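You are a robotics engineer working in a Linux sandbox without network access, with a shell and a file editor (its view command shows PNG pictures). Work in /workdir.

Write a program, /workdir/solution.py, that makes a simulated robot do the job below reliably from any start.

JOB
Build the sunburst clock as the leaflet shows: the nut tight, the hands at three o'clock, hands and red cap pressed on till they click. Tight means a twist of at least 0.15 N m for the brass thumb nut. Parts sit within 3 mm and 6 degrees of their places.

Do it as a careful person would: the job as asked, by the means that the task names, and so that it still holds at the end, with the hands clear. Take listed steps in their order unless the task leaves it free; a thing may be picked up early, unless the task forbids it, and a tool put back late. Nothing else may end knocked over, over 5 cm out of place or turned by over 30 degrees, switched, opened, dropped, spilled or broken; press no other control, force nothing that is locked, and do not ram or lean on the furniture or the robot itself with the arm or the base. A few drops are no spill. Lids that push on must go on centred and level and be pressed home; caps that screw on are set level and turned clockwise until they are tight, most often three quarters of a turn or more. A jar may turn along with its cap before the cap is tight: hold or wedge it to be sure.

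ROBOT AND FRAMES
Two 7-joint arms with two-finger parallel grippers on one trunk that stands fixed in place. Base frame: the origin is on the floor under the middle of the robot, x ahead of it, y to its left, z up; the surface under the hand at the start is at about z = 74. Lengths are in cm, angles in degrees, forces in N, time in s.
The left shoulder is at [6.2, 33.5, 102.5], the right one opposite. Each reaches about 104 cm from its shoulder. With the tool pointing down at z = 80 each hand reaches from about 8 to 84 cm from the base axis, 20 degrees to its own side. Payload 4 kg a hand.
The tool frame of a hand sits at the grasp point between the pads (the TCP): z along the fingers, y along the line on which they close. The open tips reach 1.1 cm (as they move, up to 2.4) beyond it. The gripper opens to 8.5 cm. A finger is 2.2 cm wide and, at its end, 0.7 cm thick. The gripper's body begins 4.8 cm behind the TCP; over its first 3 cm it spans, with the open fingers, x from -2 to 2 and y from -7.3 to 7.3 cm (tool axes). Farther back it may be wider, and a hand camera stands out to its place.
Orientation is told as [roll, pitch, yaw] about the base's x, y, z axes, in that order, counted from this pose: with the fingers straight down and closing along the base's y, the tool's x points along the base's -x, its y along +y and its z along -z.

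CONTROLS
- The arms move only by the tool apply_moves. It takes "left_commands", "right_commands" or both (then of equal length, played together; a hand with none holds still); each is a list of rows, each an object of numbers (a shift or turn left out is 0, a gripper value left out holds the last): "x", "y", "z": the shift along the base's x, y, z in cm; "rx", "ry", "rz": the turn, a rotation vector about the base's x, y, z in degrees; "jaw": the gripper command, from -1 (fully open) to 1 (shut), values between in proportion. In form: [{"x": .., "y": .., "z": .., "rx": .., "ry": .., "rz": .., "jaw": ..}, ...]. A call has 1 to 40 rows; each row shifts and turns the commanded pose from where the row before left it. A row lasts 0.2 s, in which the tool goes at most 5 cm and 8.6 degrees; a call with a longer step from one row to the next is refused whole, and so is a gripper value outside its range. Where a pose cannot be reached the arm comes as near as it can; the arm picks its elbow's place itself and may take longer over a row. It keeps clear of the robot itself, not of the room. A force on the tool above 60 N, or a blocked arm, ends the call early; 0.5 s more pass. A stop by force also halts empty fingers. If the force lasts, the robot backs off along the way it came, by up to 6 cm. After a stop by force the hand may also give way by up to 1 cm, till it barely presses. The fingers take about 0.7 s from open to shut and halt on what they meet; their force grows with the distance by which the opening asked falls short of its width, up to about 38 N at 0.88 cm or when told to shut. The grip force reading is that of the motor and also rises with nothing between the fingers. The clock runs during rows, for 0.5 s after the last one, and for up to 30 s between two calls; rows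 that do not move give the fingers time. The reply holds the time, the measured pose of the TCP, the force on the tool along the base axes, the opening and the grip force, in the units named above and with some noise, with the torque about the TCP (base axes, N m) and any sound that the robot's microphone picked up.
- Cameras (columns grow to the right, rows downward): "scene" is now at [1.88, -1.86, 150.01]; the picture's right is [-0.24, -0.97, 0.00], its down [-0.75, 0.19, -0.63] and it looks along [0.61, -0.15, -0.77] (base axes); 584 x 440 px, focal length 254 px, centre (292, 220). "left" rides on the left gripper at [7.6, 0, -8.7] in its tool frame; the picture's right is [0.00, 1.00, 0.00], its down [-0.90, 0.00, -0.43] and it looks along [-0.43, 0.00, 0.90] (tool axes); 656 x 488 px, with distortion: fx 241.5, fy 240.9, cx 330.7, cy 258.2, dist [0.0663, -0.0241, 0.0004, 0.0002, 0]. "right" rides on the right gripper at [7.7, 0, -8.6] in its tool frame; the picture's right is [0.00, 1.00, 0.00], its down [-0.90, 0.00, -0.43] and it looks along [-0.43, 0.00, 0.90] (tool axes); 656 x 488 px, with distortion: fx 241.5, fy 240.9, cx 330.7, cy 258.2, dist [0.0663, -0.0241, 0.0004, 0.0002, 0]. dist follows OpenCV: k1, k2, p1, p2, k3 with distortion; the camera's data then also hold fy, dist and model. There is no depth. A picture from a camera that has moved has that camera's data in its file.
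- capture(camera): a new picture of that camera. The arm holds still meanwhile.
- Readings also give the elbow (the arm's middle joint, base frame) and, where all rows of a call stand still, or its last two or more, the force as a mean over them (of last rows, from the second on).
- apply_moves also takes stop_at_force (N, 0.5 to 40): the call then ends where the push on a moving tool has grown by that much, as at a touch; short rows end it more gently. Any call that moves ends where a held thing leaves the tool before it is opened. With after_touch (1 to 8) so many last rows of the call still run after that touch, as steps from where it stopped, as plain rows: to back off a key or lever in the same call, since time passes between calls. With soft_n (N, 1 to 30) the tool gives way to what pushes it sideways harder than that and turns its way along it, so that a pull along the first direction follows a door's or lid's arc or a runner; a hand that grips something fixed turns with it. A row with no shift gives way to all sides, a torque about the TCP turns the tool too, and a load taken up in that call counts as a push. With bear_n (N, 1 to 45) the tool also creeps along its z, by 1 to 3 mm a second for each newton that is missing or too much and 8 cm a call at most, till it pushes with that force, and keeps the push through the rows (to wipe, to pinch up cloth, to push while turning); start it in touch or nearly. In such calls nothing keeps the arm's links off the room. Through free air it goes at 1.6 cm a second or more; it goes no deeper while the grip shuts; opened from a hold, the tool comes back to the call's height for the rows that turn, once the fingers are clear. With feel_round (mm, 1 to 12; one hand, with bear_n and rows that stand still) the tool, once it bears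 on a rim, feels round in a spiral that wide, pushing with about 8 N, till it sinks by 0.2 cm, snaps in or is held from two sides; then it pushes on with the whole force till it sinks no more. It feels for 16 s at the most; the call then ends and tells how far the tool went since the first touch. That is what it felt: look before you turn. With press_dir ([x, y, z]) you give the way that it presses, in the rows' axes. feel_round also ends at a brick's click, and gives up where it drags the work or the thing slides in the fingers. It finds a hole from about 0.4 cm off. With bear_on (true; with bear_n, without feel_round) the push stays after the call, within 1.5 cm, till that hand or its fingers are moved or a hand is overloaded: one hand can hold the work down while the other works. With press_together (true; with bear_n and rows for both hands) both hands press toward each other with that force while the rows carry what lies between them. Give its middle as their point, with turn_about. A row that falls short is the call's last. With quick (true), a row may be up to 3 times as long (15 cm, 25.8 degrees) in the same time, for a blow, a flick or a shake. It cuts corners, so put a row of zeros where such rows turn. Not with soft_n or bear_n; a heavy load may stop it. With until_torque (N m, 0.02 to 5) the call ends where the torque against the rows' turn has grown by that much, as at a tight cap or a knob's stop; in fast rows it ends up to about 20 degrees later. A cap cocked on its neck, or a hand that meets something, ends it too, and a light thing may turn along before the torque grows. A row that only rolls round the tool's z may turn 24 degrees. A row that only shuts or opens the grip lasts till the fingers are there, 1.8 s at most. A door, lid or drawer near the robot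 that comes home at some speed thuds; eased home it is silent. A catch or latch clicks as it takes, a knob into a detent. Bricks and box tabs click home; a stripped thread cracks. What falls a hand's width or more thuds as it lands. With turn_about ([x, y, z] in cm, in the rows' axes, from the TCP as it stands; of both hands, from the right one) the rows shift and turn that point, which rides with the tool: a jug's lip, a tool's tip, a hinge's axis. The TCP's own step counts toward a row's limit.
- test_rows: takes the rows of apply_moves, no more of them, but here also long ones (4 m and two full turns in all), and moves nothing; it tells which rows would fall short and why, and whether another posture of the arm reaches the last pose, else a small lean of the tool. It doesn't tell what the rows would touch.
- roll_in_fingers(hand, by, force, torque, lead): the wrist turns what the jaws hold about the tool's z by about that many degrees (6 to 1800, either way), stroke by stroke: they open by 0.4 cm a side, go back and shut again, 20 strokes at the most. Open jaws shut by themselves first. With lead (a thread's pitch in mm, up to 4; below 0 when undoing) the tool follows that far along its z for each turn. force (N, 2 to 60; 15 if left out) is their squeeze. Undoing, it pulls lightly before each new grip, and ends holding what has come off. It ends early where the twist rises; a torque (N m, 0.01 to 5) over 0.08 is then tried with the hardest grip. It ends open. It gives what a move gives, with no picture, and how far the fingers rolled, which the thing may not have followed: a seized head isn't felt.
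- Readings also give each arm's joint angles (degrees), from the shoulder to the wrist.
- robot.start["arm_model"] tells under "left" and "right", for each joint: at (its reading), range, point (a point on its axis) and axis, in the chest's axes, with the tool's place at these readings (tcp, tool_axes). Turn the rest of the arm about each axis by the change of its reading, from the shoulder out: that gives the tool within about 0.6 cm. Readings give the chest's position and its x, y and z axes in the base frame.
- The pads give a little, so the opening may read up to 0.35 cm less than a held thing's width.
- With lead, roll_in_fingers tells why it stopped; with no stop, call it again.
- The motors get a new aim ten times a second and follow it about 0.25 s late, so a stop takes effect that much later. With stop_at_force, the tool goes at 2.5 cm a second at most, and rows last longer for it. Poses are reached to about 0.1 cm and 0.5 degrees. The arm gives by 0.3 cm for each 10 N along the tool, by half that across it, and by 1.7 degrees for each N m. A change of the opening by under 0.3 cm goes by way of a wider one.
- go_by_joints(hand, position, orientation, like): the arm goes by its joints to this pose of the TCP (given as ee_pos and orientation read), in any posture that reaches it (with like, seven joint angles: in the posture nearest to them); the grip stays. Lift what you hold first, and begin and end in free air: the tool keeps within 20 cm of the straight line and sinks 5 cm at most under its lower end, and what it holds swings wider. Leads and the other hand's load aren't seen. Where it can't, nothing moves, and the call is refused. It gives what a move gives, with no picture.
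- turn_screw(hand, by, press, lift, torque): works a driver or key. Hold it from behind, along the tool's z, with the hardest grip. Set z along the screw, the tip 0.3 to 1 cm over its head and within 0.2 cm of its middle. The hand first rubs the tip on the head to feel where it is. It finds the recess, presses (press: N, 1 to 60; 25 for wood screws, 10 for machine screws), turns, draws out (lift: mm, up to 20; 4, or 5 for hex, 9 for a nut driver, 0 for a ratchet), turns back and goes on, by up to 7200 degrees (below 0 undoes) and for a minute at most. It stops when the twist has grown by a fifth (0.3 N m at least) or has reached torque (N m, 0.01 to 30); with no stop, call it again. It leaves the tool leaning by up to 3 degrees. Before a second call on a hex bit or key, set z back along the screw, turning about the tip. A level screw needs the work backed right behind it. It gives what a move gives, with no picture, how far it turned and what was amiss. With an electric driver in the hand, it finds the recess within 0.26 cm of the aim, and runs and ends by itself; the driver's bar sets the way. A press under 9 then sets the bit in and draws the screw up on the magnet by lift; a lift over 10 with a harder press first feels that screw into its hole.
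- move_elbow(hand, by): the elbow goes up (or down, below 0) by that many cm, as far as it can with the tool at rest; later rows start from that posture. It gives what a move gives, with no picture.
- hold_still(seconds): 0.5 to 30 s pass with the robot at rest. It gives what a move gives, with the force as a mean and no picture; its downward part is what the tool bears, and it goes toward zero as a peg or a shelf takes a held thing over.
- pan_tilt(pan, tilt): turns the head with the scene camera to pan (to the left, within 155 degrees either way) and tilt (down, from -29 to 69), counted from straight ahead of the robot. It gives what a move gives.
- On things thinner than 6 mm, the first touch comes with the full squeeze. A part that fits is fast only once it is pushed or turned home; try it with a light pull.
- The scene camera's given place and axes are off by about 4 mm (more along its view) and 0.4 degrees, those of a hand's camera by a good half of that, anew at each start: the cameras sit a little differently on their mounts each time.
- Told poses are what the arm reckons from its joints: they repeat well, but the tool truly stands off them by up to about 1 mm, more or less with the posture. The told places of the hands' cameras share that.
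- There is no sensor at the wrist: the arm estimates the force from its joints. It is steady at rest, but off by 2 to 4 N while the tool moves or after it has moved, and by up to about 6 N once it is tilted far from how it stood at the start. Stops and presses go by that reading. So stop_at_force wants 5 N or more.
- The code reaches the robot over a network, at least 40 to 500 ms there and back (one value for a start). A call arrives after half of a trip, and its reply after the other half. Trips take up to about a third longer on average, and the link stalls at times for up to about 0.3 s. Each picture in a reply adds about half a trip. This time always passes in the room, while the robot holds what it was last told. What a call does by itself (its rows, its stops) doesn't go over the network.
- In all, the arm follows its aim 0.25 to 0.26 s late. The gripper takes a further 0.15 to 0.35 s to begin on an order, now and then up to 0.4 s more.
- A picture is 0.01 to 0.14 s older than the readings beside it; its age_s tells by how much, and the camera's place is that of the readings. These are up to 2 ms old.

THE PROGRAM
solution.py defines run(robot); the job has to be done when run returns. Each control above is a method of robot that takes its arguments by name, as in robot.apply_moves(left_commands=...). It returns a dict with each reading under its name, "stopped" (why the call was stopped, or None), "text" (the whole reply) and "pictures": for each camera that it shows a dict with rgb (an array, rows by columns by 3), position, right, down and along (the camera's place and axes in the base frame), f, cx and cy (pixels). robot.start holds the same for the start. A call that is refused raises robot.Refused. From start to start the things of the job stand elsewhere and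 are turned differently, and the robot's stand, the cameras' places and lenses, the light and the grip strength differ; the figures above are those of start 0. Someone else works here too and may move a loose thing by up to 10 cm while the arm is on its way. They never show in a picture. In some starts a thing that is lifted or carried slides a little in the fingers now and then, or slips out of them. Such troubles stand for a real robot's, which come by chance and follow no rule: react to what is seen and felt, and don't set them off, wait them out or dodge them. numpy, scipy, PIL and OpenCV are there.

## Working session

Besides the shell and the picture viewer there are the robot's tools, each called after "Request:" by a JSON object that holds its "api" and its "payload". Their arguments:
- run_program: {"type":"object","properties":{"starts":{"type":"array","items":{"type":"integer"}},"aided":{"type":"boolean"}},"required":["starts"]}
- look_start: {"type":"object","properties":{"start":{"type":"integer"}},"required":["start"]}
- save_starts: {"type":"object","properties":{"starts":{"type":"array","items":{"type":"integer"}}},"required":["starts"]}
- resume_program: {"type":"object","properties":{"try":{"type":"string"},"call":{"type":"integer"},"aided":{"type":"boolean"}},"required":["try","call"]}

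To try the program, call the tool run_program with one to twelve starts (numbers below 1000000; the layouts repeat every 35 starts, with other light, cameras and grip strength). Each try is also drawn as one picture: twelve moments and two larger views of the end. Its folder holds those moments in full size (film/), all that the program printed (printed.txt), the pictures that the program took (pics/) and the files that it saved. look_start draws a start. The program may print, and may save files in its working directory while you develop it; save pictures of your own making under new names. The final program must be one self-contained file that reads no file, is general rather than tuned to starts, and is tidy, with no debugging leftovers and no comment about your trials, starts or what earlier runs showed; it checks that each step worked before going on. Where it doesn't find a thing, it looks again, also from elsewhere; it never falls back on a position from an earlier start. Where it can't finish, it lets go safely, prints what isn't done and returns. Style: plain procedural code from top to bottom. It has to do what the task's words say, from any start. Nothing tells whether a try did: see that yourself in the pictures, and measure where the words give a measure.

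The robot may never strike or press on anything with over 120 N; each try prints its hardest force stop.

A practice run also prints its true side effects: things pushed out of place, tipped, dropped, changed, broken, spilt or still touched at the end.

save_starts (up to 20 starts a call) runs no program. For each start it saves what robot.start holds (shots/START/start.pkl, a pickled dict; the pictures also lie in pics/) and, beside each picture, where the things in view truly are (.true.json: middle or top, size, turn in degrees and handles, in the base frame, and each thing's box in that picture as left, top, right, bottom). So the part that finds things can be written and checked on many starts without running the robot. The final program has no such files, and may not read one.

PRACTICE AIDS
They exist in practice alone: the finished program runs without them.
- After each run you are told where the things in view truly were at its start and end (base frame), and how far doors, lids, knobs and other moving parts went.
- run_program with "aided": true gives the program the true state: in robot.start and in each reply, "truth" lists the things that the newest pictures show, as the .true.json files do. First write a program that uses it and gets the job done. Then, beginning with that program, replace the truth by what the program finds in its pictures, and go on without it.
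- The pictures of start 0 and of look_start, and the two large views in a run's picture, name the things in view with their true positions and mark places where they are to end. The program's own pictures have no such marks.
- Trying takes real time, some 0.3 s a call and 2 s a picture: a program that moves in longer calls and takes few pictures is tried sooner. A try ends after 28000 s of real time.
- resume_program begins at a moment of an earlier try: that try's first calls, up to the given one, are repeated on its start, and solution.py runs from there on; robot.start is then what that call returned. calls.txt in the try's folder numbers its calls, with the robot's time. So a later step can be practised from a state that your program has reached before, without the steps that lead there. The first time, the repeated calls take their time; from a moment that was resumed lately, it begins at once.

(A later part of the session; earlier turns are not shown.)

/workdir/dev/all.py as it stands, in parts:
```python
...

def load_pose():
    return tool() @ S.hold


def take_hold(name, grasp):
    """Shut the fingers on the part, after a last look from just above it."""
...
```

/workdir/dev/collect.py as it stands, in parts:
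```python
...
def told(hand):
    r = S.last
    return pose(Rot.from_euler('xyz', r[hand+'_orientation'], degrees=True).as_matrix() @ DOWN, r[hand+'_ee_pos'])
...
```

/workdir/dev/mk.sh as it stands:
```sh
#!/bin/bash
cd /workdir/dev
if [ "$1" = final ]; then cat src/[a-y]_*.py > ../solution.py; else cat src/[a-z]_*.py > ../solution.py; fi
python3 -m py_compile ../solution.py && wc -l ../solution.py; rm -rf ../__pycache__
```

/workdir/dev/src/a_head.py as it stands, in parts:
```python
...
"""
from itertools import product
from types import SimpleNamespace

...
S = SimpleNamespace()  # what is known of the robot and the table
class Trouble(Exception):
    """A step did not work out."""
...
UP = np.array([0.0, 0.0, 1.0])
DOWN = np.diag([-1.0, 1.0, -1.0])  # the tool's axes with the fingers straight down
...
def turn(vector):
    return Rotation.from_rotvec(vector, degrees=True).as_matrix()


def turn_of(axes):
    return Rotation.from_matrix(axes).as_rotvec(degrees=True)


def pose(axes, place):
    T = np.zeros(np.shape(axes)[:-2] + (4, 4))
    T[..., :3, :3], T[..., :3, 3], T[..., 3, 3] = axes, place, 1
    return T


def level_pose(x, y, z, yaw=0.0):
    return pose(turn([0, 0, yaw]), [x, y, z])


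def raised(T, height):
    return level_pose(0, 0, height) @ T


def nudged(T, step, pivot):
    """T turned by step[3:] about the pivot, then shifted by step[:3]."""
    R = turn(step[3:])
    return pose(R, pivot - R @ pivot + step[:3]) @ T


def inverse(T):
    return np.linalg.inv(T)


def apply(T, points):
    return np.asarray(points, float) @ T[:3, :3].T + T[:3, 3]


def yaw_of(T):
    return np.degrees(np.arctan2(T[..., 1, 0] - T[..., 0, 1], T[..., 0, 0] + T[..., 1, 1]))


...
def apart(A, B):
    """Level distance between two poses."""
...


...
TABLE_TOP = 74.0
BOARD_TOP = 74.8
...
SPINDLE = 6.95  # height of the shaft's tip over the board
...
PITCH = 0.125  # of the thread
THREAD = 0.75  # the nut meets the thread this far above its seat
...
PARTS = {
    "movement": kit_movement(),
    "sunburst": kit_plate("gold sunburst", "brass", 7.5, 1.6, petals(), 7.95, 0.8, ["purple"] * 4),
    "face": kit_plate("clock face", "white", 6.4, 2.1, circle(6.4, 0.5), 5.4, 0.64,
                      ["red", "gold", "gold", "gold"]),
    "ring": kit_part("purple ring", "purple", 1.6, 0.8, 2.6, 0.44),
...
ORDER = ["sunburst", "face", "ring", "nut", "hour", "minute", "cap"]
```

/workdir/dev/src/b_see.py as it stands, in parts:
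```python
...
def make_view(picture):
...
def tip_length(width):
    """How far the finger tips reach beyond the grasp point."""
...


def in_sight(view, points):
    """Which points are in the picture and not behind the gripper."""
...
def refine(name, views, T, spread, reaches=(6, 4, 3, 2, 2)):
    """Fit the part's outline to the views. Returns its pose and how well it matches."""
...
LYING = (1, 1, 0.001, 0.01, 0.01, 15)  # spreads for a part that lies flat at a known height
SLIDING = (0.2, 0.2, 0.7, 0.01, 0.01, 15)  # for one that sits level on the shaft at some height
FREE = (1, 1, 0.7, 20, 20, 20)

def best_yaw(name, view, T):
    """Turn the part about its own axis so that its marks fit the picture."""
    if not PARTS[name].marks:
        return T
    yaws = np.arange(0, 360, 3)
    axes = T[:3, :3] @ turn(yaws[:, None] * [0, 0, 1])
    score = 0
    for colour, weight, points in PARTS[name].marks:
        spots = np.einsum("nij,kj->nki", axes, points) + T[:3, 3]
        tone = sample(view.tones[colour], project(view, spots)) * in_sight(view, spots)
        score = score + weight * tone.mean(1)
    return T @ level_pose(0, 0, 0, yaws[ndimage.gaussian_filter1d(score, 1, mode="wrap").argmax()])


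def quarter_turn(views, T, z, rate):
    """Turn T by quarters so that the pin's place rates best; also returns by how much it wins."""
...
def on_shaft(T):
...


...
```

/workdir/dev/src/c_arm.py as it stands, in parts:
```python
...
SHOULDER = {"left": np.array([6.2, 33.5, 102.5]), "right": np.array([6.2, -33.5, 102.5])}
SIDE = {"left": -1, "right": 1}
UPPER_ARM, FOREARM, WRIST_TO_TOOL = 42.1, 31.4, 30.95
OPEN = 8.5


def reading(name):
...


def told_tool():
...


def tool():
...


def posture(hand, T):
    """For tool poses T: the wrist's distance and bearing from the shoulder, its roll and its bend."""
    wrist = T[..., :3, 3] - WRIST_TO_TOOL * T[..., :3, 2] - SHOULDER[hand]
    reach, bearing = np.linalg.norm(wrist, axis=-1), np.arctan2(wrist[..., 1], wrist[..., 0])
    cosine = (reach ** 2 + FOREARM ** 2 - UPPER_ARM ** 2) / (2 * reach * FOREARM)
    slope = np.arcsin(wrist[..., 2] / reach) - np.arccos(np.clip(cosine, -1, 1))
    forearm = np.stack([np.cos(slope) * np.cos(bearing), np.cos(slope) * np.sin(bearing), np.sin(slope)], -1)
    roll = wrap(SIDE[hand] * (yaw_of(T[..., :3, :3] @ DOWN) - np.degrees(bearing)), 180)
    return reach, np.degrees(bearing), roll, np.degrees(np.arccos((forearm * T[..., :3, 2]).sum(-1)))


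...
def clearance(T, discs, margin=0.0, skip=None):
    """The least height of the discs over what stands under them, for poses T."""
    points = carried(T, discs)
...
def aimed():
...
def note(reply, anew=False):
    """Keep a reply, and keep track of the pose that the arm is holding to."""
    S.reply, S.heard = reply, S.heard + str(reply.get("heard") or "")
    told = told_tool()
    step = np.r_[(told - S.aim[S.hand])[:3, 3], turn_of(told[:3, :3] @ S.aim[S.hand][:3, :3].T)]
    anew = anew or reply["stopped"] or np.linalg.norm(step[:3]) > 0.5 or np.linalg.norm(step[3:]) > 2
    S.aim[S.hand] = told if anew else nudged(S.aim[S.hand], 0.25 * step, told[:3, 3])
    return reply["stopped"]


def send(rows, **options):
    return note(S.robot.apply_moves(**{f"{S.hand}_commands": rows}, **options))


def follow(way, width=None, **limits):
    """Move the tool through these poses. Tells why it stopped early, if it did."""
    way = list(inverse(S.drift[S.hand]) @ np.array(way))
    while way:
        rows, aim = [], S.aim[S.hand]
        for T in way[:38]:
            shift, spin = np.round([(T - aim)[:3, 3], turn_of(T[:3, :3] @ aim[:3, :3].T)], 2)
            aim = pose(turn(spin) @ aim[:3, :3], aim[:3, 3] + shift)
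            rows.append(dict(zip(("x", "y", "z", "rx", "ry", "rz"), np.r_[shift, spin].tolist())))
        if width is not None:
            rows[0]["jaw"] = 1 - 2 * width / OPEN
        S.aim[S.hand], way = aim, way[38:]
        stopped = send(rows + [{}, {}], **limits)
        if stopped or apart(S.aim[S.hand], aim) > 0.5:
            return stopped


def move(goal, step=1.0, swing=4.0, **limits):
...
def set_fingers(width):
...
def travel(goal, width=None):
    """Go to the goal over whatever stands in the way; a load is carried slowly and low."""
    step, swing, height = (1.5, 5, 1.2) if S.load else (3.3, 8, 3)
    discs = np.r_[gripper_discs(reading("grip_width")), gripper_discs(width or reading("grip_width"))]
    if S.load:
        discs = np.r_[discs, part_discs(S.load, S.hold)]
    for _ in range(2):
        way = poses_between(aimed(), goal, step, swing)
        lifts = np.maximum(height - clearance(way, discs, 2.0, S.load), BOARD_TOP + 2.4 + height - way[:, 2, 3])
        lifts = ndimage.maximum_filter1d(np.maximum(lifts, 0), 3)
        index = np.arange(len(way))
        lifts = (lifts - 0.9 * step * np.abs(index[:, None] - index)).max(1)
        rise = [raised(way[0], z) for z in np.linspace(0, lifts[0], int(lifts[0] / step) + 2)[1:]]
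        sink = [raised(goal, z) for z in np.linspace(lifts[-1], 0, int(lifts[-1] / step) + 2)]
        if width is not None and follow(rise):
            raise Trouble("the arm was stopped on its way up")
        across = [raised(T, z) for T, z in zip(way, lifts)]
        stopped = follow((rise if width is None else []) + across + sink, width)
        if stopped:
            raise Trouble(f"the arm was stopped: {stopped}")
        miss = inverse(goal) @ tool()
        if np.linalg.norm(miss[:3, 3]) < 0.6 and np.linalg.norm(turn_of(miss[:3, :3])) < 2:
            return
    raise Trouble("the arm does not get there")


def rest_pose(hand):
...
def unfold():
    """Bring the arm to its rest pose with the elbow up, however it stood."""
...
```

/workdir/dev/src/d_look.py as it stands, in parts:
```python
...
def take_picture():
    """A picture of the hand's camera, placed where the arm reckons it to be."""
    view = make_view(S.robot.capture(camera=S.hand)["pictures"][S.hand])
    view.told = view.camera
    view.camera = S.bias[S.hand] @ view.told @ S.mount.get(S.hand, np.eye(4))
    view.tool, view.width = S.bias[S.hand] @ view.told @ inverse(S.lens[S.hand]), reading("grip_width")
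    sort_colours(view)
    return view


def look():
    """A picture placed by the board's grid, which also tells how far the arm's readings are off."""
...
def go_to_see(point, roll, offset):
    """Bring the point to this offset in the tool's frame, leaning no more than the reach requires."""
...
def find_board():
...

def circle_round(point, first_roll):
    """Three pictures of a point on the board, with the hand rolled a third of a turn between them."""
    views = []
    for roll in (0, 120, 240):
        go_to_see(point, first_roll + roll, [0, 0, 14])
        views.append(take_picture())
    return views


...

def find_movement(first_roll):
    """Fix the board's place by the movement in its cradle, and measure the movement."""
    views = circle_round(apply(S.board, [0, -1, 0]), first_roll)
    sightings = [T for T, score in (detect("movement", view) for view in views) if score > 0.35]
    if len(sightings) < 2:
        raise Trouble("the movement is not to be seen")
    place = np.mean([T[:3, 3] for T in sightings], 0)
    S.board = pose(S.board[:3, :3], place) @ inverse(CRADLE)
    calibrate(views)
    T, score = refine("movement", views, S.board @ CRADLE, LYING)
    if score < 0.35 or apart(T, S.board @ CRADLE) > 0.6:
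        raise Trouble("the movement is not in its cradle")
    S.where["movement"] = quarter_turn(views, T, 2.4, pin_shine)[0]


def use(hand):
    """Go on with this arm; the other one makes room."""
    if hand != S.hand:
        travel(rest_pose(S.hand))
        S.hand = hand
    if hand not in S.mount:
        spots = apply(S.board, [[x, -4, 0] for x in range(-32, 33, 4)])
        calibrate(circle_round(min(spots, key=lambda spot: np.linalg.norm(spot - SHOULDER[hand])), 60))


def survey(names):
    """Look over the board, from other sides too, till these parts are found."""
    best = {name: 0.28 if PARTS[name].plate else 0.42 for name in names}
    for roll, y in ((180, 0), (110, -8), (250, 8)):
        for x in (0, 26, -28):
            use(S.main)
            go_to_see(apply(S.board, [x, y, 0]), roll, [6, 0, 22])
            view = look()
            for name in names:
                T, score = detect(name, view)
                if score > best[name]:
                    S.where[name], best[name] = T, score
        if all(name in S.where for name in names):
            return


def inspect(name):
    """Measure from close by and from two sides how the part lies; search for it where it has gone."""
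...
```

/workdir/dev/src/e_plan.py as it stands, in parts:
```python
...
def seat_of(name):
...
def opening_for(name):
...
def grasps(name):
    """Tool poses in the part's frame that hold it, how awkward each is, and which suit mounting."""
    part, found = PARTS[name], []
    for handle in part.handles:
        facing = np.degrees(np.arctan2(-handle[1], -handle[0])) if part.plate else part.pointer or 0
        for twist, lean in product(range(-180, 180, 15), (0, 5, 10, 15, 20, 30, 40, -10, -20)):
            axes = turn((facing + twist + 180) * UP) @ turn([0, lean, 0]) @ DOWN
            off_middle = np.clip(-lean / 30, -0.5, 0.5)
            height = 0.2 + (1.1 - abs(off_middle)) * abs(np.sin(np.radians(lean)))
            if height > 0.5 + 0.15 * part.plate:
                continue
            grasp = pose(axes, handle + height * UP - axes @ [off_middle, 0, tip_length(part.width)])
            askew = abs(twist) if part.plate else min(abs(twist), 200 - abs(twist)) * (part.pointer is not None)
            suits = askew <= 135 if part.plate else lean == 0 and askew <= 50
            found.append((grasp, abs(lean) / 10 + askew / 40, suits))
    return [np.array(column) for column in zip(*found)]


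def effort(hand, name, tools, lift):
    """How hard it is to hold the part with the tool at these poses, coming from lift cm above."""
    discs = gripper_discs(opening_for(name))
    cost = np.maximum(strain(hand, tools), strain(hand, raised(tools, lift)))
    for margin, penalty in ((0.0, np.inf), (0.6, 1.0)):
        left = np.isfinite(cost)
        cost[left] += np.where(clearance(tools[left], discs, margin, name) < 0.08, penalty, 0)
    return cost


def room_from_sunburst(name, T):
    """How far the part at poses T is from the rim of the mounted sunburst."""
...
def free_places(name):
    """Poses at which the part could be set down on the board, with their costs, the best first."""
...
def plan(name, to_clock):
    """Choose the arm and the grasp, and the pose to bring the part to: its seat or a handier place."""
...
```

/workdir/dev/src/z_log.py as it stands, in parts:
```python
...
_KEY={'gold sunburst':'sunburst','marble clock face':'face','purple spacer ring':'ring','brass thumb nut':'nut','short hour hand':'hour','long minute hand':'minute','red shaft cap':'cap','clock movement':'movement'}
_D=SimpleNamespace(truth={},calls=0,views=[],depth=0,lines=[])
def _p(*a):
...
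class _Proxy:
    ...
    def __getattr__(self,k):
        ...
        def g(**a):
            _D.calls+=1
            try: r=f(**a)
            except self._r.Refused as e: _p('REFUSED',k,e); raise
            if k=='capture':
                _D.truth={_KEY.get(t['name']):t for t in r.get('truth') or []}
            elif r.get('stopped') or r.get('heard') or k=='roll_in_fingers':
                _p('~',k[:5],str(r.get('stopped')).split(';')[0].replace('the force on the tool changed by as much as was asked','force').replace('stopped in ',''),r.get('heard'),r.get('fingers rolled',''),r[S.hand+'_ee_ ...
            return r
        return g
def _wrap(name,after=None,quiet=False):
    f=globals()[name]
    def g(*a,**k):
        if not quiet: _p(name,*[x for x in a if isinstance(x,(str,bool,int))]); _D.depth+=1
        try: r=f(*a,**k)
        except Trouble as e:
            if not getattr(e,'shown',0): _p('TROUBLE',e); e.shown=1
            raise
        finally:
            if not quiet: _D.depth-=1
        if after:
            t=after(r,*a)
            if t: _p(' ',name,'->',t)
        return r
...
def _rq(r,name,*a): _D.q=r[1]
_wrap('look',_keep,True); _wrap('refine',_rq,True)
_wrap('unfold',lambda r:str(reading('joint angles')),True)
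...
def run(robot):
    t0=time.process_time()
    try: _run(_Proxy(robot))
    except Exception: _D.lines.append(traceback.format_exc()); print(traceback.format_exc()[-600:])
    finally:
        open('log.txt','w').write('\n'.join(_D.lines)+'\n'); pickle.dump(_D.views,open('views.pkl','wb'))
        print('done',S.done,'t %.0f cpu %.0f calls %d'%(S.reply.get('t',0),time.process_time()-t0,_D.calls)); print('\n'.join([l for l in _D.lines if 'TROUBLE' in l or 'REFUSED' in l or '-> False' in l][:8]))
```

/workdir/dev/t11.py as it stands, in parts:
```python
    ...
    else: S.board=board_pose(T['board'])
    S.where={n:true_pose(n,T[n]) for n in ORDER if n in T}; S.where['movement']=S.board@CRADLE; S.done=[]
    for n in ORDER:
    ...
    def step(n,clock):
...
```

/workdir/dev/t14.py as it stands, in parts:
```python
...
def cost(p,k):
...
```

```bash
cd /workdir/dev/src; cp -r ../src ../src_016; python3 - <<'E'
import re
def sub(f,a,b):
    s=open(f).read(); assert s.count(a)==1,(f,a,s.count(a)); open(f,'w').write(s.replace(a,b))
sub('a_head.py','from itertools import product\n','from contextlib import suppress\nfrom itertools import product\n')
# camera from the tool's reading
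sub('d_look.py','''    view.told = view.camera
    view.camera = S.bias[S.hand] @ view.told @ S.mount.get(S.hand, np.eye(4))
    view.tool, view.width = S.bias[S.hand] @ view.told @ inverse(S.lens[S.hand]), reading("grip_width")
''','''    view.told = told_tool() @ S.lens[S.hand]
    view.camera = S.bias[S.hand] @ view.told @ S.mount.get(S.hand, np.eye(4))
    view.tool, view.width = S.bias[S.hand] @ told_tool(), reading("grip_width")
''')
sub('b_see.py','''def best_yaw(name, view, T):''','''def refine_turned(name, views, T, pivot, spread):
    """As refine, for a part that may have swung about this point by up to 36 degrees."""
    part = PARTS[name]
    if not part.marks:
        return refine(name, views, T, spread)
    marks = np.vstack([points for _, weight, points in part.marks if weight > 0])

    def rating(fit):
        return fit[1] * (0.3 + np.mean([in_sight(view, apply(fit[0], marks)) for view in views]))

    starts = [nudged(T, np.r_[0, 0, 0, a * T[:3, 2]], pivot) for a in range(-36, 37, 4 if part.plate else 6)]
    return max((refine(name, views, start, spread) for start in starts), key=rating)


def best_yaw(name, view, T):''')
# motion
sub('c_arm.py','''    """Keep a reply, and keep track of the pose that the arm is holding to."""''','''    """Keep a reply and the pose that the arm is holding to. Tells what ended the call early."""''')
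sub('c_arm.py','''    anew = anew or reply["stopped"] or np.linalg.norm(step[:3]) > 0.5 or np.linalg.norm(step[3:]) > 2
    S.aim[S.hand] = told if anew else nudged(S.aim[S.hand], 0.25 * step, told[:3, 3])
    return reply["stopped"]


def send(rows, **options):
    return note(S.robot.apply_moves(**{f"{S.hand}_commands": rows}, **options))
''','''    short = not anew and (np.linalg.norm(step[:3]) > 0.5 or np.linalg.norm(step[3:]) > 2)
    stopped = reply["stopped"] or (OUT_OF_REACH if short else None)
    S.aim[S.hand] = told if anew or stopped else nudged(S.aim[S.hand], 0.25 * step, told[:3, 3])
    return stopped


def send(rows, **options):
    stopped = note(S.robot.apply_moves(**{f"{S.hand}_commands": rows}, **options))
    if S.load and reading("grip_width") < 0.3:
        name, S.where[S.load], S.load = S.load, load_pose(), None
        raise Trouble(f"the {PARTS[name].title} slipped out of the fingers")
    return stopped
''')
sub('c_arm.py','''        if stopped or apart(S.aim[S.hand], aim) > 0.5:
            return stopped
''','''        if stopped:
            return stopped
''')
sub('c_arm.py','OPEN = 8.5\n','OPEN = 8.5\nOUT_OF_REACH = "the arm does not get there"\n')
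sub('c_arm.py','''def posture(hand, T):''','''def load_pose():
    return tool() @ S.hold


def posture(hand, T):''')
sub('c_arm.py','''        if width is not None and follow(rise):
            raise Trouble("the arm was stopped on its way up")
        across = [raised(T, z) for T, z in zip(way, lifts)]
        stopped = follow((rise if width is None else []) + across + sink, width)
        if stopped:
            raise Trouble(f"the arm was stopped: {stopped}")
        miss = inverse(goal) @ tool()
        if np.linalg.norm(miss[:3, 3]) < 0.6 and np.linalg.norm(turn_of(miss[:3, :3])) < 2:
            return
    raise Trouble("the arm does not get there")
''','''        across = [raised(T, z) for T, z in zip(way, lifts)]
        stopped = follow(rise + across + sink) if width is None else follow(rise) or follow(across + sink, width)
        if stopped != OUT_OF_REACH:
            break
    if stopped:
        raise Trouble(stopped)
''')
# looking
sub('d_look.py','''def circle_round(point, first_roll):''','''def circle_round(point):''')
sub('d_look.py','''    for roll in (0, 120, 240):
        go_to_see(point, first_roll + roll, [0, 0, 14])''','''    for roll in (60, 180, 300):
        go_to_see(point, roll + 12 * (S.troubles % 3), [0, 0, 14])''')
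sub('d_look.py','''def find_movement(first_roll):
    """Fix the board's place by the movement in its cradle, and measure the movement."""
    views = circle_round(apply(S.board, [0, -1, 0]), first_roll)
''','''def find_movement():
    """Fix the board's place by the movement in its cradle, and measure the movement."""
    find_board()
    S.hand = S.main = min(SIDE, key=lambda hand: np.linalg.norm(S.board[:3, 3] - SHOULDER[hand]))
    S.bias[S.hand], S.mount = np.eye(4), {}
    views = circle_round(apply(S.board, [0, -1, 0]))
''')
sub('d_look.py','''    S.where["movement"] = quarter_turn(views, T, 2.4, pin_shine)[0]
''','''    S.where["movement"] = quarter_turn(views, T, 2.4, pin_shine)[0]
    return True
''')
sub('d_look.py','''spot - SHOULDER[hand])), 60))''','''spot - SHOULDER[hand]))))''')
sub('d_look.py','''        if all(name in S.where for name in names):
            return
''','''        if all(name in S.where for name in names):
            break
    return True
''')
# planning
sub('e_plan.py','''            askew = abs(twist) if part.plate else min(abs(twist), 200 - abs(twist)) * (part.pointer is not None)
            suits = askew <= 135 if part.plate else lean == 0 and askew <= 50
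''','''            askew = abs(twist) * bool(part.marks)
            suits = askew <= 135 if part.plate else lean == 0 and askew <= 60
''')
sub('e_plan.py','''    for margin, penalty in ((0.0, np.inf), (0.6, 1.0)):
        left = np.isfinite(cost)
        cost[left] += np.where(clearance(tools[left], discs, margin, name) < 0.08, penalty, 0)
    return cost
''','''    for margin, least, penalty in ((0.0, 0.08, np.inf), (0.6, 0.08, 1), (2.0, -7, 4)):
        left = np.isfinite(cost)
        cost[left] += np.where(clearance(tools[left], discs, margin, name) < least, penalty, 0)
    for failed in S.failed:
        alike = np.einsum("...ij,ij", tools[..., :3, :3], failed[:3, :3]) > 1 + 2 * np.cos(np.radians(35))
        cost += 2 * (alike & (np.linalg.norm((tools - failed)[..., :3, 3], axis=-1) < 2))
    return cost
''')
E
cat > f_job.py <<'E'


# ---------------------------------------------------------------- handling the parts

def holding(name):
    return abs(reading("grip_width") - PARTS[name].width) < 0.35 and reading("gripper_force") > 5


def take_hold(name, grasp):
    """Shut the fingers on the part, after a last look from just above it."""
    part = PARTS[name]
    S.failed.append(S.where[name] @ grasp)
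    travel(raised(S.where[name] @ grasp, 3), opening_for(name))
    T, score = refine(name, [look()], S.where[name], LYING)
    if score < 0.35 or apart(T, S.where[name]) > 0.6:
        raise Trouble(f"the {part.title} is no longer where it was")
    S.where[name] = T
    if move(T @ grasp, 0.5, stop_at_force=10):
        raise Trouble(f"the fingers met something on their way to the {part.title}")
    set_fingers(0)
    if not holding(name):
        raise Trouble(f"the fingers missed the {part.title}")
    S.failed.pop()
    S.load, S.hold = name, inverse(tool()) @ T
    S.hold[1, 3] -= min(apply(S.hold, part.handles), key=np.linalg.norm)[1]


def check_load():
    """See how the load sits in the fingers."""
    part, view = PARTS[S.load], look()
    spread = (0.5, 0.5, 0.5, 5, 5, 5) if part.plate else (0.3, 0.3, 0.03, 0.01, 0.01, 10)
    handle = apply(view.tool, min(apply(S.hold, part.handles), key=np.linalg.norm))
    T, score = refine_turned(S.load, [view], view.tool @ S.hold, handle, spread)
    if not holding(S.load) or score < 0.25:
        raise Trouble(f"the {part.title} is not in the fingers as it should be")
    S.hold = inverse(view.tool) @ T


def line_up(target):
    """Correct the tool's pose till the load is seen at the target."""
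    for _ in range(3):
        check_load()
        miss = inverse(target) @ aimed() @ S.hold
        if move(target @ inverse(S.hold), 0.5, 2, stop_at_force=12):
            raise Trouble(f"the {PARTS[S.load].title} cannot be lined up")
        if np.linalg.norm(miss[:2, 3]) < 0.15 and np.linalg.norm(turn_of(miss[:3, :3])) < 1.5:
            return


def lower(target, force):
    """Lower the load to the target, or till it bears with this force. Tells how far above it is."""
    move(target @ inverse(S.hold), 0.25, 2, stop_at_force=force)
    return load_pose()[2, 3] - target[2, 3]


def let_go():
    """Open the fingers a little and draw the hand up."""
    if S.load:
        S.where[S.load], S.load = load_pose(), None
    set_fingers(min(reading("grip_width") + 1.3, OPEN))
    move(raised(aimed(), 3))


def set_down(place):
    travel(raised(place, 1) @ inverse(S.hold))
    check_load()
    lower(place, 6)
    let_go()


def thread_on(name, seat):
    """Bring the load over the shaft and down along it."""
    part = PARTS[name]
    if not on_shaft(load_pose()):
        above = raised(seat, SPINDLE + 0.5 - part.seat)
        travel(above @ inverse(S.hold))
        line_up(above)
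    if part.marks:
        nearly = raised(seat, 3.3 - part.seat if part.plate else 0.7)
        if lower(nearly, 8) < 0.3:
            line_up(nearly)
    end = raised(seat, THREAD * (name == "nut"))
    lower(raised(end, 0 if part.plate else -1.2), 8)
    if not part.plate and load_pose()[2, 3] > end[2, 3] + 0.35:
        send([{}] * 3, bear_n=4, feel_round=4)
        lower(raised(end, -1.2), 8)
    if load_pose()[2, 3] > end[2, 3] + 0.45:
        raise Trouble(f"the {part.title} does not go down the shaft")


def press_home():
    """Press the load on, and listen whether it has snapped in since it last popped off."""
    move(raised(aimed(), -1.8), 0.1, stop_at_force=16)
    if not any(sound in S.heard.split("pop")[-1] for sound in ("snap", "click")):
        raise Trouble(f"the {PARTS[S.load].title} did not click")


def tighten():
    """Run the nut down its thread, then measure the twist that it stands with the hardest grip."""
    nut = PARTS["nut"]
    S.where["nut"], S.load = seat_of("nut"), None
    grip = raised(seat_of("nut"), 0.4 + tip_length(nut.width))[:3, 3]
    set_fingers(nut.width + 1.2)
    for _ in range(6):
        move(pose(turn(yaw_of(aimed()[:3, :3] @ DOWN) * UP) @ DOWN, grip))
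        if note(S.robot.roll_in_fingers(hand=S.hand, by=720, force=15, torque=0.2, lead=10 * PITCH), True):
            break
    ready = pose(turn(yaw_of(aimed()[:3, :3] @ DOWN) * UP) @ DOWN, grip)
    for torque in (0.25, 0.2, 0.17):
        move(ready)
        set_fingers(0)
        if holding("nut") and "torque" in str(move(ready @ level_pose(0, 0, 0, 45), 1, 1.5, until_torque=torque)):
            return
        set_fingers(nut.width + 1.2)
    raise Trouble("the thumb nut does not get tight")


def is_seated(name):
    """Look whether the part sits in its place; if so, it also tells where the shaft now stands."""
    part, seat, views = PARTS[name], seat_of(name), []
    for roll in (225, 135):
        go_to_see(seat[:3, 3], roll, [0.9 + 0.2 * part.span, 0, 8.4 + 0.4 * part.span])
        views.append(look())
    T, score = refine_turned(name, views, seat, seat[:3, 3], FREE if part.plate else SLIDING)
    if score < 0.3 or apart(T, seat) > 0.45:
        return False
    S.where[name] = T
    S.where["movement"][:2, 3] = T[:2, 3]
    return abs(T[2, 3] - seat[2, 3]) < 0.25 and np.linalg.norm(turn_of(seat[:3, :3].T @ T[:3, :3])) < 4.5


def recover():
    """After a trouble, put down what is still held and draw the open hand up."""
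    if S.load and (not on_shaft(load_pose()) or load_pose()[2, 3] > BOARD_TOP + SPINDLE - 0.5):
        S.where[S.load] = load_pose()
        goals = [raised(T, 1) @ inverse(S.hold) for _, T in free_places(S.load)]
        for goal in [T for T in goals if np.isfinite(effort(S.hand, S.load, T[None], 3)[0])][:1]:
            with suppress(Trouble):
                travel(goal)
    if S.load:
        with suppress(Trouble):
            lower(raised(load_pose(), TABLE_TOP - load_pose()[2, 3]), 6)
    let_go()


def bring(name, to_clock):
    """One go at moving the part: to its seat if it can be, else to a handier place."""
    inspect(name)
    if not to_clock and room_from_sunburst(name, S.where[name]) > 1.3:
        return True
    hand, grasp, goal = plan(name, to_clock)
    use(hand)
    take_hold(name, grasp)
    check_load()
    if not on_shaft(goal):
        set_down(goal)
        return False
    thread_on(name, goal)
    if name == "nut":
        tighten()
    if PARTS[name].clicks:
        press_home()
    let_go()
    return is_seated(name)


def persist(step, *arguments):
    """Repeat a step till it has worked, or give it up."""
    reason = "it does not come out right"
    for _ in range(12):
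        try:
            if step(*arguments):
                return
        except (Trouble, S.robot.Refused) as trouble:
            reason, S.troubles = trouble, S.troubles + 1
            recover()
    raise Trouble(reason)


def run(robot):
    vars(S).update(robot=robot, reply=robot.start, where={}, done=[], failed=[], troubles=0, load=None,
                   heard="", aim={}, lens={}, mount={}, bias={}, drift={})
    for S.hand in SIDE:
        S.lens[S.hand] = inverse(told_tool()) @ make_view(robot.start["pictures"][S.hand]).camera
        S.bias[S.hand] = S.drift[S.hand] = np.eye(4)
        S.aim[S.hand] = told_tool()
    try:
        for S.hand in SIDE:
            unfold()
        persist(find_movement)
        persist(survey, ORDER)
        for name in ORDER:
            if name not in S.where or room_from_sunburst(name, S.where[name]) < 2:
                persist(bring, name, False)
        for name in ORDER:
            S.heard = ""
            persist(bring, name, True)
            S.done.append(name)
    except (Trouble, robot.Refused) as trouble:
        print(f"Not done: {', '.join(PARTS[name].title for name in ORDER if name not in S.done)}; {trouble}.")
    if "movement" in S.where:
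        with suppress(Trouble, robot.Refused):
            travel(rest_pose(S.hand))
E
python3 - <<'E'
f='/workdir/dev/src/z_log.py'; s=open(f).read()
s=s.replace("""                _D.truth={_KEY.get(t['name']):t for t in r.get('truth') or []}
""","""                _D.truth={_KEY.get(t['name']):t for t in r.get('truth') or []}
                for n,t in _D.truth.items():
                    if n in _D.last and n and n!=_D.handled and np.linalg.norm(np.subtract(t['centre'],_D.last[n][0]))>0.8:
                        _p('MOVED',n,_D.last[n][0],'call',_D.last[n][1],'->',t['centre'],t['tilt'])
                    _D.last[n]=(t['centre'],_D.calls)
                if not S.load and _D.handled in _D.truth: _D.handled=None
            if S.load: _D.handled=S.load
            if k=='capture': pass
""").replace("depth=0,lines=[])","depth=0,lines=[],last={},handled=None)")
s=s.replace("        try: r=f(*a,**k)\n","        try: r=f(*a,**k)\n")
s=s.replace("_wrap('refine',_rq,True)","_wrap('refine',_rq,True); _wrap('refine_turned',_rq,True)")
s=s.replace("if 'TROUBLE' in l or 'REFUSED' in l or '-> False' in l][:8]))","if 'TROUBLE' in l or 'REFUSED' in l or '-> False' in l or 'MOVED' in l][:8]))")
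s=s.replace("print('\\n'.join([l for l in","print('\\n'.join([' '.join(l.split())[:110] for l in")
open(f,'w').write(s)
E
cd ..; sed -i 's/S.done=\[\]/S.done=[]; S.failed=[]/' t11.py; cat t11.py | head -30; ./mk.sh
```

```text
from lib import *
import time
for s in range(35):
    T=shot_truth(s)
    if T['board'].get('guess'): T['board']['centre']=[65,56]
    if 'movement' in T: S.board=level_pose(*T['movement']['centre'][:2],74.8,T['board']['yaw'])@inverse(CRADLE)
    else: S.board=board_pose(T['board'])
    S.where={n:true_pose(n,T[n]) for n in ORDER if n in T}; S.where['movement']=S.board@CRADLE; S.done=[]; S.failed=[]
    for n in ORDER:
        if n in T and T[n]['tilt']:
            d,o=beyond_edge(S.where[n][:3,3]); S.where[n]=tipped(n,level_pose(*(S.where[n][:3,3]-o*np.sin(np.radians(T[n]['tilt']))*PARTS[n].height/2),T[n]['yaw']))
    S.main=min(SIDE,key=lambda h:np.linalg.norm(S.where['movement'][:3,3]-SHOULDER[h])); out=[]; t0=time.time()
    def step(n,clock):
        h,g,G=plan(n,clock); lean=np.degrees(np.arccos(min(1,-g[2,2])))
        out.append('%s:%s%s%s'%(n,'' if h==S.main else '*','' if lean<1 else 'L%.0f'%lean,'' if on_shaft(G) else '>(%.0f,%.0f)'%tuple(apply(inverse(S.board),G[:3,3])[:2]))); S.where[n]=G
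        return on_shaft(G)
    try:
        for n in ORDER:
            if n in T and room_from_sunburst(n,S.where[n])<1.3: out.append('aside'); step(n,False)
        for n in ORDER:
            if n not in T: out.append(n+'?'); continue
            for k in range(4):
                if step(n,True): break
            S.done.append(n)
    except Trouble as e: out.append('FAIL '+str(e))
    print(s,S.main[0],' '.join(o for o in out if not o.endswith(':')),'%.1fs'%(time.time()-t0))
1298 ../solution.py
```

```bash
cd /workdir/dev; python3 t11.py 2>&1 | cut -c1-170
```

```text
0 r sunburst:L40 0.4s
1 l aside face:>(20,4) cap:L15>(34,-8) 0.6s
2 r aside face:>(22,2) aside ring:>(8,-12) sunburst:*L30>(-20,0) sunburst:L20 2.1s
3 l ring:L10>(26,6) 0.5s
4 r aside face:>(22,2) sunburst:*L30>(-20,0) sunburst:L30 2.7s
5 l face:L5 0.4s
6 r sunburst:L20>(-18,-6) sunburst:L20 ring:L10>(32,6) 2.3s
7 r aside face:>(20,4) sunburst:L30 0.4s
8 r sunburst:L40>(-20,0) sunburst:L20 2.2s
9 r sunburst:L40>(-22,0) sunburst:L30 2.3s
10 r sunburst:L30 0.4s
11 l aside ring:>(16,6) face:>(28,6) hour:>(16,-6) 0.7s
12 r aside face:>(18,10) aside hour:>(14,-4) sunburst:L40>(-20,0) sunburst:L20 2.4s
13 r sunburst:L40 cap:L10>(34,-8) 0.4s
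14 l  0.4s
15 r aside hour:>(18,-4) sunburst:L30 0.4s
16 l aside face:>(22,2) 0.5s
17 l ring:L15>(32,6) 0.5s
18 r sunburst:L40>(-20,0) sunburst:L20 ring:>(32,2) hour:>(14,-6) 2.5s
19 l aside face:>(22,-0) cap:L5>(34,-6) 0.6s
20 l aside face:>(20,6) 0.5s
21 r aside face:>(22,2) sunburst:*L30>(-20,0) sunburst:L20 ring:L20>(32,-6) 2.5s
22 l aside face:>(22,2) ring:L15>(32,0) 0.6s
23 r aside face:>(22,2) sunburst:L20>(-18,-6) sunburst:L20 cap:L5>(32,-8) 2.5s
24 r aside face:>(20,4) sunburst:*L40 0.4s
25 l face:L20>(30,4) 0.5s
26 l aside face:>(22,6) ring:>(32,-2) nut:*>(32,0) 0.8s
27 r sunburst:L40 0.4s
28 l aside face:>(22,6) aside ring:>(12,-8) sunburst:L5 0.6s
29 r aside face:>(20,4) aside hour:>(12,-8) sunburst:L20 0.5s
30 l ring:*L5>(32,2) 0.6s
31 l aside face:>(20,4) 0.5s
32 l aside face:>(22,2) ring:L15>(26,6) 0.6s
33 l aside face:>(22,2) 0.5s
34 r sunburst:L15 0.4s
```

Request:
{"api": "run_program", "payload": {"starts": [2,4,6,7,8,9,10,11,12,13,15,16], "aided": true}}

```text
start 2: the program ran to its end; ended at 823 s after 331 calls; force stops 0; side effects: none; picture: runs/025_start2/film.png
truly, at the start (base frame, cm): gold sunburst middle [95.0, 10.4, 75.7], turned 4.0 degrees; marble clock face middle [68.1, -27.9, 75.7], turned -139.0 degrees; purple spacer ring middle [62.6, -16.1, 75.2], turned 119.0 degrees; brass thumb nut middle [44.3, -46.1, 75.2], turned 112.0 degrees; short hour hand middle [53.9, -18.4, 75.2], turned -64.0 degrees; long minute hand middle [44.7, -19.4, 75.2], turned -26.0 degrees; red shaft cap middle [35.3, -28.9, 75.4], turned -57.0 degrees; clock movement middle [72.5, -15.9, 78.3], turned -135.0 degrees; blue project board middle [71.1, -14.5, 75.0], turned -135.0 degrees
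truly, at the end (base frame, cm): gold sunburst middle [72.5, -15.9, 77.3], turned -138.0 degrees; marble clock face middle [72.5, -15.9, 77.8], turned -138.0 degrees
done ['sunburst', 'face', 'ring', 'nut', 'hour', 'minute', 'cap'] t 823 cpu 36 calls 331
172 356 TROUBLE the purple ring does not go down the shaft

start 4: the program ran to its end; ended at 793 s after 271 calls; force stops 0; side effects: none; picture: runs/025_start4/film.png
truly, at the start (base frame, cm): gold sunburst middle [97.2, 10.2, 75.7], turned 84.0 degrees; marble clock face middle [59.6, -29.5, 75.7], turned -120.0 degrees; purple spacer ring middle [45.7, -46.1, 75.2], turned 178.0 degrees; brass thumb nut middle [43.1, -38.3, 75.2], turned 44.0 degrees; short hour hand middle [51.7, -11.6, 75.2], turned 177.0 degrees; long minute hand middle [45.9, -25.6, 75.2], turned -69.0 degrees; red shaft cap middle [37.5, -27.9, 75.4], turned -7.0 degrees; blue project board middle [71.1, -14.5, 75.0], turned -135.0 degrees; clock movement middle [72.5, -15.9, 78.3], turned -135.0 degrees
truly, at the end (base frame, cm): gold sunburst middle [72.5, -16.0, 77.3], turned -137.0 degrees; marble clock face middle [72.5, -15.9, 77.8], turned -138.0 degrees
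done ['sunburst', 'face', 'ring', 'nut', 'hour', 'minute', 'cap'] t 793 cpu 33 calls 271

start 6: the program ran to its end; ended at 756 s after 264 calls; force stops 0; side effects: none; picture: runs/025_start6/film.png
truly, at the start (base frame, cm): gold sunburst middle [82.7, 2.4, 75.7], turned 55.0 degrees; marble clock face middle [57.6, -34.2, 75.7], turned -152.0 degrees; purple spacer ring middle [58.6, -50.8, 75.1], turned 61.0 degrees; brass thumb nut middle [40.3, -40.5, 75.2], turned 85.0 degrees; short hour hand middle [55.6, -19.7, 75.2], turned -162.0 degrees; long minute hand middle [47.7, -20.6, 75.2], turned -40.0 degrees; red shaft cap middle [42.8, -26.5, 75.4], turned 78.0 degrees; blue project board middle [71.1, -14.5, 75.0], turned -135.0 degrees; clock movement middle [72.5, -15.9, 78.3], turned -135.0 degrees
truly, at the end (base frame, cm): gold sunburst middle [72.6, -15.9, 77.3], turned -138.0 degrees; marble clock face middle [72.6, -15.9, 77.8], turned -138.0 degrees; purple spacer ring middle [72.6, -16.0, 77.8], turned 31.0 degrees; brass thumb nut middle [72.5, -15.9, 78.7], turned 69.0 degrees; short hour hand middle [71.5, -16.9, 79.8], turned -135.0 degrees; long minute hand middle [74.1, -17.5, 80.7], turned -135.0 degrees; red shaft cap middle [72.5, -15.9, 81.7], turned 78.0 degrees
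done ['sunburst', 'face', 'ring', 'nut', 'hour', 'minute', 'cap'] t 756 cpu 30 calls 264
76 185 MOVED face [57.6, -34.2, 75.7] call 73 -> [48.2, -32.7, 75.7] 0
76 185 TROUBLE the clock face is no longer where it was

start 7: the program ran to its end; ended at 679 s after 243 calls; force stops 0; side effects: none; picture: runs/025_start7/film.png
truly, at the start (base frame, cm): gold sunburst middle [85.7, -1.6, 75.7], turned -15.0 degrees; marble clock face middle [63.3, -31.5, 75.7], turned -161.0 degrees; purple spacer ring middle [49.1, -34.7, 75.2], turned 160.0 degrees; brass thumb nut middle [43.8, -42.1, 75.2], turned -156.0 degrees; short hour hand middle [54.2, -15.6, 75.2], turned 100.0 degrees; long minute hand middle [49.4, -25.0, 75.2], turned -156.0 degrees; red shaft cap middle [38.7, -33.0, 75.4], turned 104.0 degrees
truly, at the end (base frame, cm): gold sunburst middle [72.5, -15.9, 77.3], turned -134.0 degrees; marble clock face middle [72.5, -16.0, 77.8], turned -135.0 degrees; purple spacer ring middle [72.5, -16.0, 77.8], turned 158.0 degrees; brass thumb nut middle [72.5, -15.9, 78.7], turned -173.0 degrees; short hour hand middle [71.5, -16.9, 79.8], turned -136.0 degrees; long minute hand middle [74.1, -17.5, 80.7], turned -135.0 degrees; red shaft cap middle [72.5, -15.9, 81.7], turned 104.0 degrees
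done ['sunburst', 'face', 'ring', 'nut', 'hour', 'minute', 'cap'] t 679 cpu 27 calls 243

start 8: the program ran to its end; ended at 716 s after 251 calls; force stops 0; side effects: none; picture: runs/025_start8/film.png
truly, at the start (base frame, cm): gold sunburst middle [94.3, 7.5, 75.7], turned 38.0 degrees; marble clock face middle [56.8, -47.5, 75.7], turned -83.0 degrees; purple spacer ring middle [45.5, -19.4, 75.2], turned 39.0 degrees; brass thumb nut middle [43.9, -37.1, 75.2], turned 117.0 degrees; short hour hand middle [54.4, -10.1, 75.2], turned 57.0 degrees; long minute hand middle [55.7, -23.6, 75.2], turned -67.0 degrees; red shaft cap middle [46.6, -27.0, 75.4], turned 96.0 degrees
truly, at the end (base frame, cm): gold sunburst middle [72.5, -15.9, 77.3], turned -137.0 degrees; marble clock face middle [72.5, -15.9, 77.8], turned -137.0 degrees; purple spacer ring middle [72.5, -15.9, 77.8], turned 35.0 degrees
done ['sunburst', 'face', 'ring', 'nut', 'hour', 'minute', 'cap'] t 716 cpu 29 calls 251

start 9: the program ran to its end; ended at 687 s after 246 calls; force stops 0; side effects: none; picture: runs/025_start9/film.png
truly, at the start (base frame, cm): gold sunburst middle [95.0, 10.2, 75.7], turned 130.0 degrees; marble clock face middle [60.6, -40.2, 75.7], turned 132.0 degrees; purple spacer ring middle [45.5, -30.6, 75.2], turned -90.0 degrees; brass thumb nut middle [52.0, -33.7, 75.2], turned -89.0 degrees; short hour hand middle [57.4, -21.1, 75.2], turned -95.0 degrees; long minute hand middle [47.3, -18.6, 75.2], turned -109.0 degrees; red shaft cap middle [41.8, -23.4, 75.4], turned 6.0 degrees; clock movement middle [72.5, -15.9, 78.3], turned -135.0 degrees; blue project board middle [71.1, -14.5, 75.0],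 turned -135.0 degrees; clock leaflet middle [94.0, -32.0, 87.3], turned -136.0 degrees
truly, at the end (base frame, cm): gold sunburst middle [72.5, -15.9, 77.3], turned -137.0 degrees; marble clock face middle [72.5, -15.9, 77.8], turned -136.0 degrees
done ['sunburst', 'face', 'ring', 'nut', 'hour', 'minute', 'cap'] t 686 cpu 29 calls 246

start 10: the program ran to its end; ended at 738 s after 244 calls; force stops 0; side effects: none; picture: runs/025_start10/film.png
truly, at the start (base frame, cm): gold sunburst middle [90.0, 0.9, 75.7], turned -133.0 degrees; marble clock face middle [60.7, -38.9, 75.7], turned -52.0 degrees; purple spacer ring middle [58.5, -22.5, 75.2], turned -34.0 degrees; brass thumb nut middle [47.3, -41.5, 75.2], turned 158.0 degrees; short hour hand middle [43.8, -20.9, 75.2], turned -138.0 degrees; long minute hand middle [47.5, -27.1, 75.2], turned -135.0 degrees; red shaft cap middle [47.2, -33.1, 75.4], turned 5.0 degrees; blue project board middle [71.1, -14.5, 75.0], turned -135.0 degrees
truly, at the end (base frame, cm): gold sunburst middle [72.5, -16.0, 77.3], turned -136.0 degrees; marble clock face middle [72.5, -16.0, 77.8], turned -136.0 degrees
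done ['sunburst', 'face', 'ring', 'nut', 'hour', 'minute', 'cap'] t 737 cpu 25 calls 244
188 616 TROUBLE the minute hand slipped out of the fingers

start 11: the program ran to its end; ended at 776 s after 301 calls; force stops 0; side effects: none; picture: runs/025_start11/film.png
truly, at the start (base frame, cm): gold sunburst middle [64.0, 69.9, 75.7], turned 142.0 degrees; marble clock face middle [77.4, 14.9, 75.7], turned 78.0 degrees; purple spacer ring middle [74.0, 40.3, 75.2], turned 176.0 degrees; brass thumb nut middle [63.1, 10.5, 75.2], turned 110.0 degrees; short hour hand middle [57.6, 35.6, 75.2], turned 139.0 degrees; long minute hand middle [50.9, 20.0, 75.2], turned 17.0 degrees; red shaft cap middle [58.4, 9.5, 75.4], turned -102.0 degrees; blue project board middle [65.5, 45.0, 75.0], turned -90.0 degrees; clock movement middle [67.5, 45.0, 78.3], turned -90.0 degrees
truly, at the end (base frame, cm): gold sunburst middle [67.5, 45.0, 77.3], turned -91.0 degrees; marble clock face middle [67.5, 45.0, 77.8], turned -92.0 degrees; purple spacer ring middle [67.5, 45.0, 77.8], turned 173.0 degrees; brass thumb nut middle [67.5, 45.0, 78.7], turned 93.0 degrees; short hour hand middle [67.5, 43.6, 79.8], turned -90.0 degrees; long minute hand middle [69.8, 45.0, 80.7], turned -90.0 degrees; red shaft cap middle [67.5, 45.0, 81.7], turned -102.0 degrees; blue project board middle [65.5, 45.0, 75.0], turned -90.0 degrees
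done ['sunburst', 'face', 'ring', 'nut', 'hour', 'minute', 'cap'] t 776 cpu 31 calls 301
245 669 TROUBLE the minute hand slipped out of the fingers

start 12: the program ran to its end; ended at 812 s after 324 calls; force stops 0; side effects: none; picture: runs/025_start12/film.png
truly, at the start (base frame, cm): gold sunburst middle [92.8, 6.2, 75.7], turned 24.0 degrees; marble clock face middle [66.7, -30.8, 75.7], turned -47.0 degrees; purple spacer ring middle [58.5, -13.2, 75.2], turned 68.0 degrees; brass thumb nut middle [54.0, -37.3, 75.2], turned -129.0 degrees; short hour hand middle [61.8, -19.3, 75.2], turned -86.0 degrees; long minute hand middle [48.1, -27.3, 75.2], turned 176.0 degrees; red shaft cap middle [43.6, -25.0, 75.4], turned 124.0 degrees; clock movement middle [72.5, -15.9, 78.3], turned -135.0 degrees; blue project board middle [71.1, -14.5, 75.0], turned -135.0 degrees
truly, at the end (base frame, cm): gold sunburst middle [72.5, -15.9, 77.3], turned -136.0 degrees; marble clock face middle [72.4, -15.9, 77.8], turned -137.0 degrees; long minute hand middle [74.1, -17.6, 80.7], turned -135.0 degrees
done ['sunburst', 'face', 'ring', 'nut', 'hour', 'minute', 'cap'] t 812 cpu 37 calls 324
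60 130 MOVED hour [61.8, -19.3, 75.2] call 57 -> [68.2, -11.9, 75.2] 0
60 130 TROUBLE the hour hand is no longer where it was
204 422 TROUBLE the thumb nut slipped out of the fingers

start 13: the program ran to its end; ended at 749 s after 263 calls; force stops 0; side effects: none; picture: runs/025_start13/film.png
truly, at the start (base frame, cm): gold sunburst middle [89.0, 10.0, 75.7], turned 172.0 degrees; marble clock face middle [59.2, -33.5, 75.7], turned -45.0 degrees; purple spacer ring middle [58.0, -49.8, 75.2], turned -107.0 degrees; brass thumb nut middle [42.6, -31.1, 75.2], turned 62.0 degrees; short hour hand middle [54.3, -11.7, 75.2], turned -11.0 degrees; long minute hand middle [45.5, -21.1, 75.2], turned 31.0 degrees; red shaft cap middle [34.0, -32.0, 75.4], turned -127.0 degrees; clock movement middle [72.5, -15.9, 78.3], turned -135.0 degrees; blue project board middle [71.1, -14.5, 75.0], turned -135.0 degrees
truly, at the end (base frame, cm): gold sunburst middle [72.5, -15.9, 77.3], turned -137.0 degrees; marble clock face middle [72.5, -15.9, 77.8], turned -138.0 degrees; purple spacer ring middle [72.5, -16.0, 77.8], turned -110.0 degrees
done ['sunburst', 'face', 'ring', 'nut', 'hour', 'minute', 'cap'] t 749 cpu 26 calls 263
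46 124 TROUBLE the gold sunburst slipped out of the fingers

start 15: the program ran to its end; ended at 737 s after 254 calls; force stops 0; side effects: none; picture: runs/025_start15/film.png
truly, at the start (base frame, cm): gold sunburst middle [86.7, 3.1, 75.7], turned -8.0 degrees; marble clock face middle [60.8, -34.7, 75.7], turned -120.0 degrees; purple spacer ring middle [48.5, -20.8, 75.2], turned 61.0 degrees; brass thumb nut middle [46.8, -41.9, 75.2], turned -173.0 degrees; short hour hand middle [64.2, -17.0, 75.2], turned 51.0 degrees; long minute hand middle [50.0, -28.4, 75.2], turned -65.0 degrees; red shaft cap middle [38.5, -26.0, 75.4], turned -162.0 degrees; clock movement middle [72.5, -15.9, 78.3], turned -135.0 degrees; blue project board middle [71.1, -14.5, 75.0], turned -135.0 degrees
truly, at the end (base frame, cm): gold sunburst middle [72.5, -16.0, 77.3], turned -136.0 degrees; marble clock face middle [72.5, -16.0, 77.8], turned -136.0 degrees
done ['sunburst', 'face', 'ring', 'nut', 'hour', 'minute', 'cap'] t 737 cpu 26 calls 254

start 16: the program ran to its end; ended at 737 s after 303 calls; force stops 0; side effects: none; picture: runs/025_start16/film.png
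truly, at the start (base frame, cm): gold sunburst middle [66.0, 80.9, 75.7], turned -74.0 degrees; marble clock face middle [73.2, 36.0, 75.7], turned -135.0 degrees; purple spacer ring middle [70.0, 10.4, 75.2], turned 121.0 degrees; brass thumb nut middle [61.9, 15.3, 75.2], turned -172.0 degrees; short hour hand middle [55.4, 30.1, 75.2], turned -62.0 degrees; long minute hand middle [52.5, 19.0, 75.2], turned -108.0 degrees; red shaft cap middle [54.1, 11.3, 75.4], turned -105.0 degrees; blue project board middle [65.5, 50.0, 75.0], turned -90.0 degrees; clock movement middle [67.5, 50.0, 78.3], turned -90.0 degrees
truly, at the end (base frame, cm): gold sunburst middle [67.6, 50.0, 77.3], turned -91.0 degrees; marble clock face middle [67.6, 50.0, 77.8], turned -91.0 degrees; purple spacer ring middle [67.6, 50.0, 77.8], turned 103.0 degrees; brass thumb nut middle [67.5, 50.0, 78.7], turned 175.0 degrees; short hour hand middle [67.6, 48.6, 79.8], turned -90.0 degrees; long minute hand middle [69.8, 50.0, 80.7], turned -90.0 degrees; red shaft cap middle [67.5, 50.0, 81.7], turned -105.0 degrees; blue project board middle [65.5, 50.0, 75.0], turned -90.0 degrees
done ['sunburst', 'face', 'ring', 'nut', 'hour', 'minute', 'cap'] t 736 cpu 31 calls 303
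87 168 TROUBLE the clock face slipped out of the fingers
125 242 MOVED ring [70.0, 10.4, 75.2] call 122 -> [76.6, 17.6, 75.2] 0
125 242 TROUBLE the purple ring is no longer where it was
140 267 TROUBLE the purple ring slipped out of the fingers
155 292 TROUBLE the purple ring slipped out of the fingers
```

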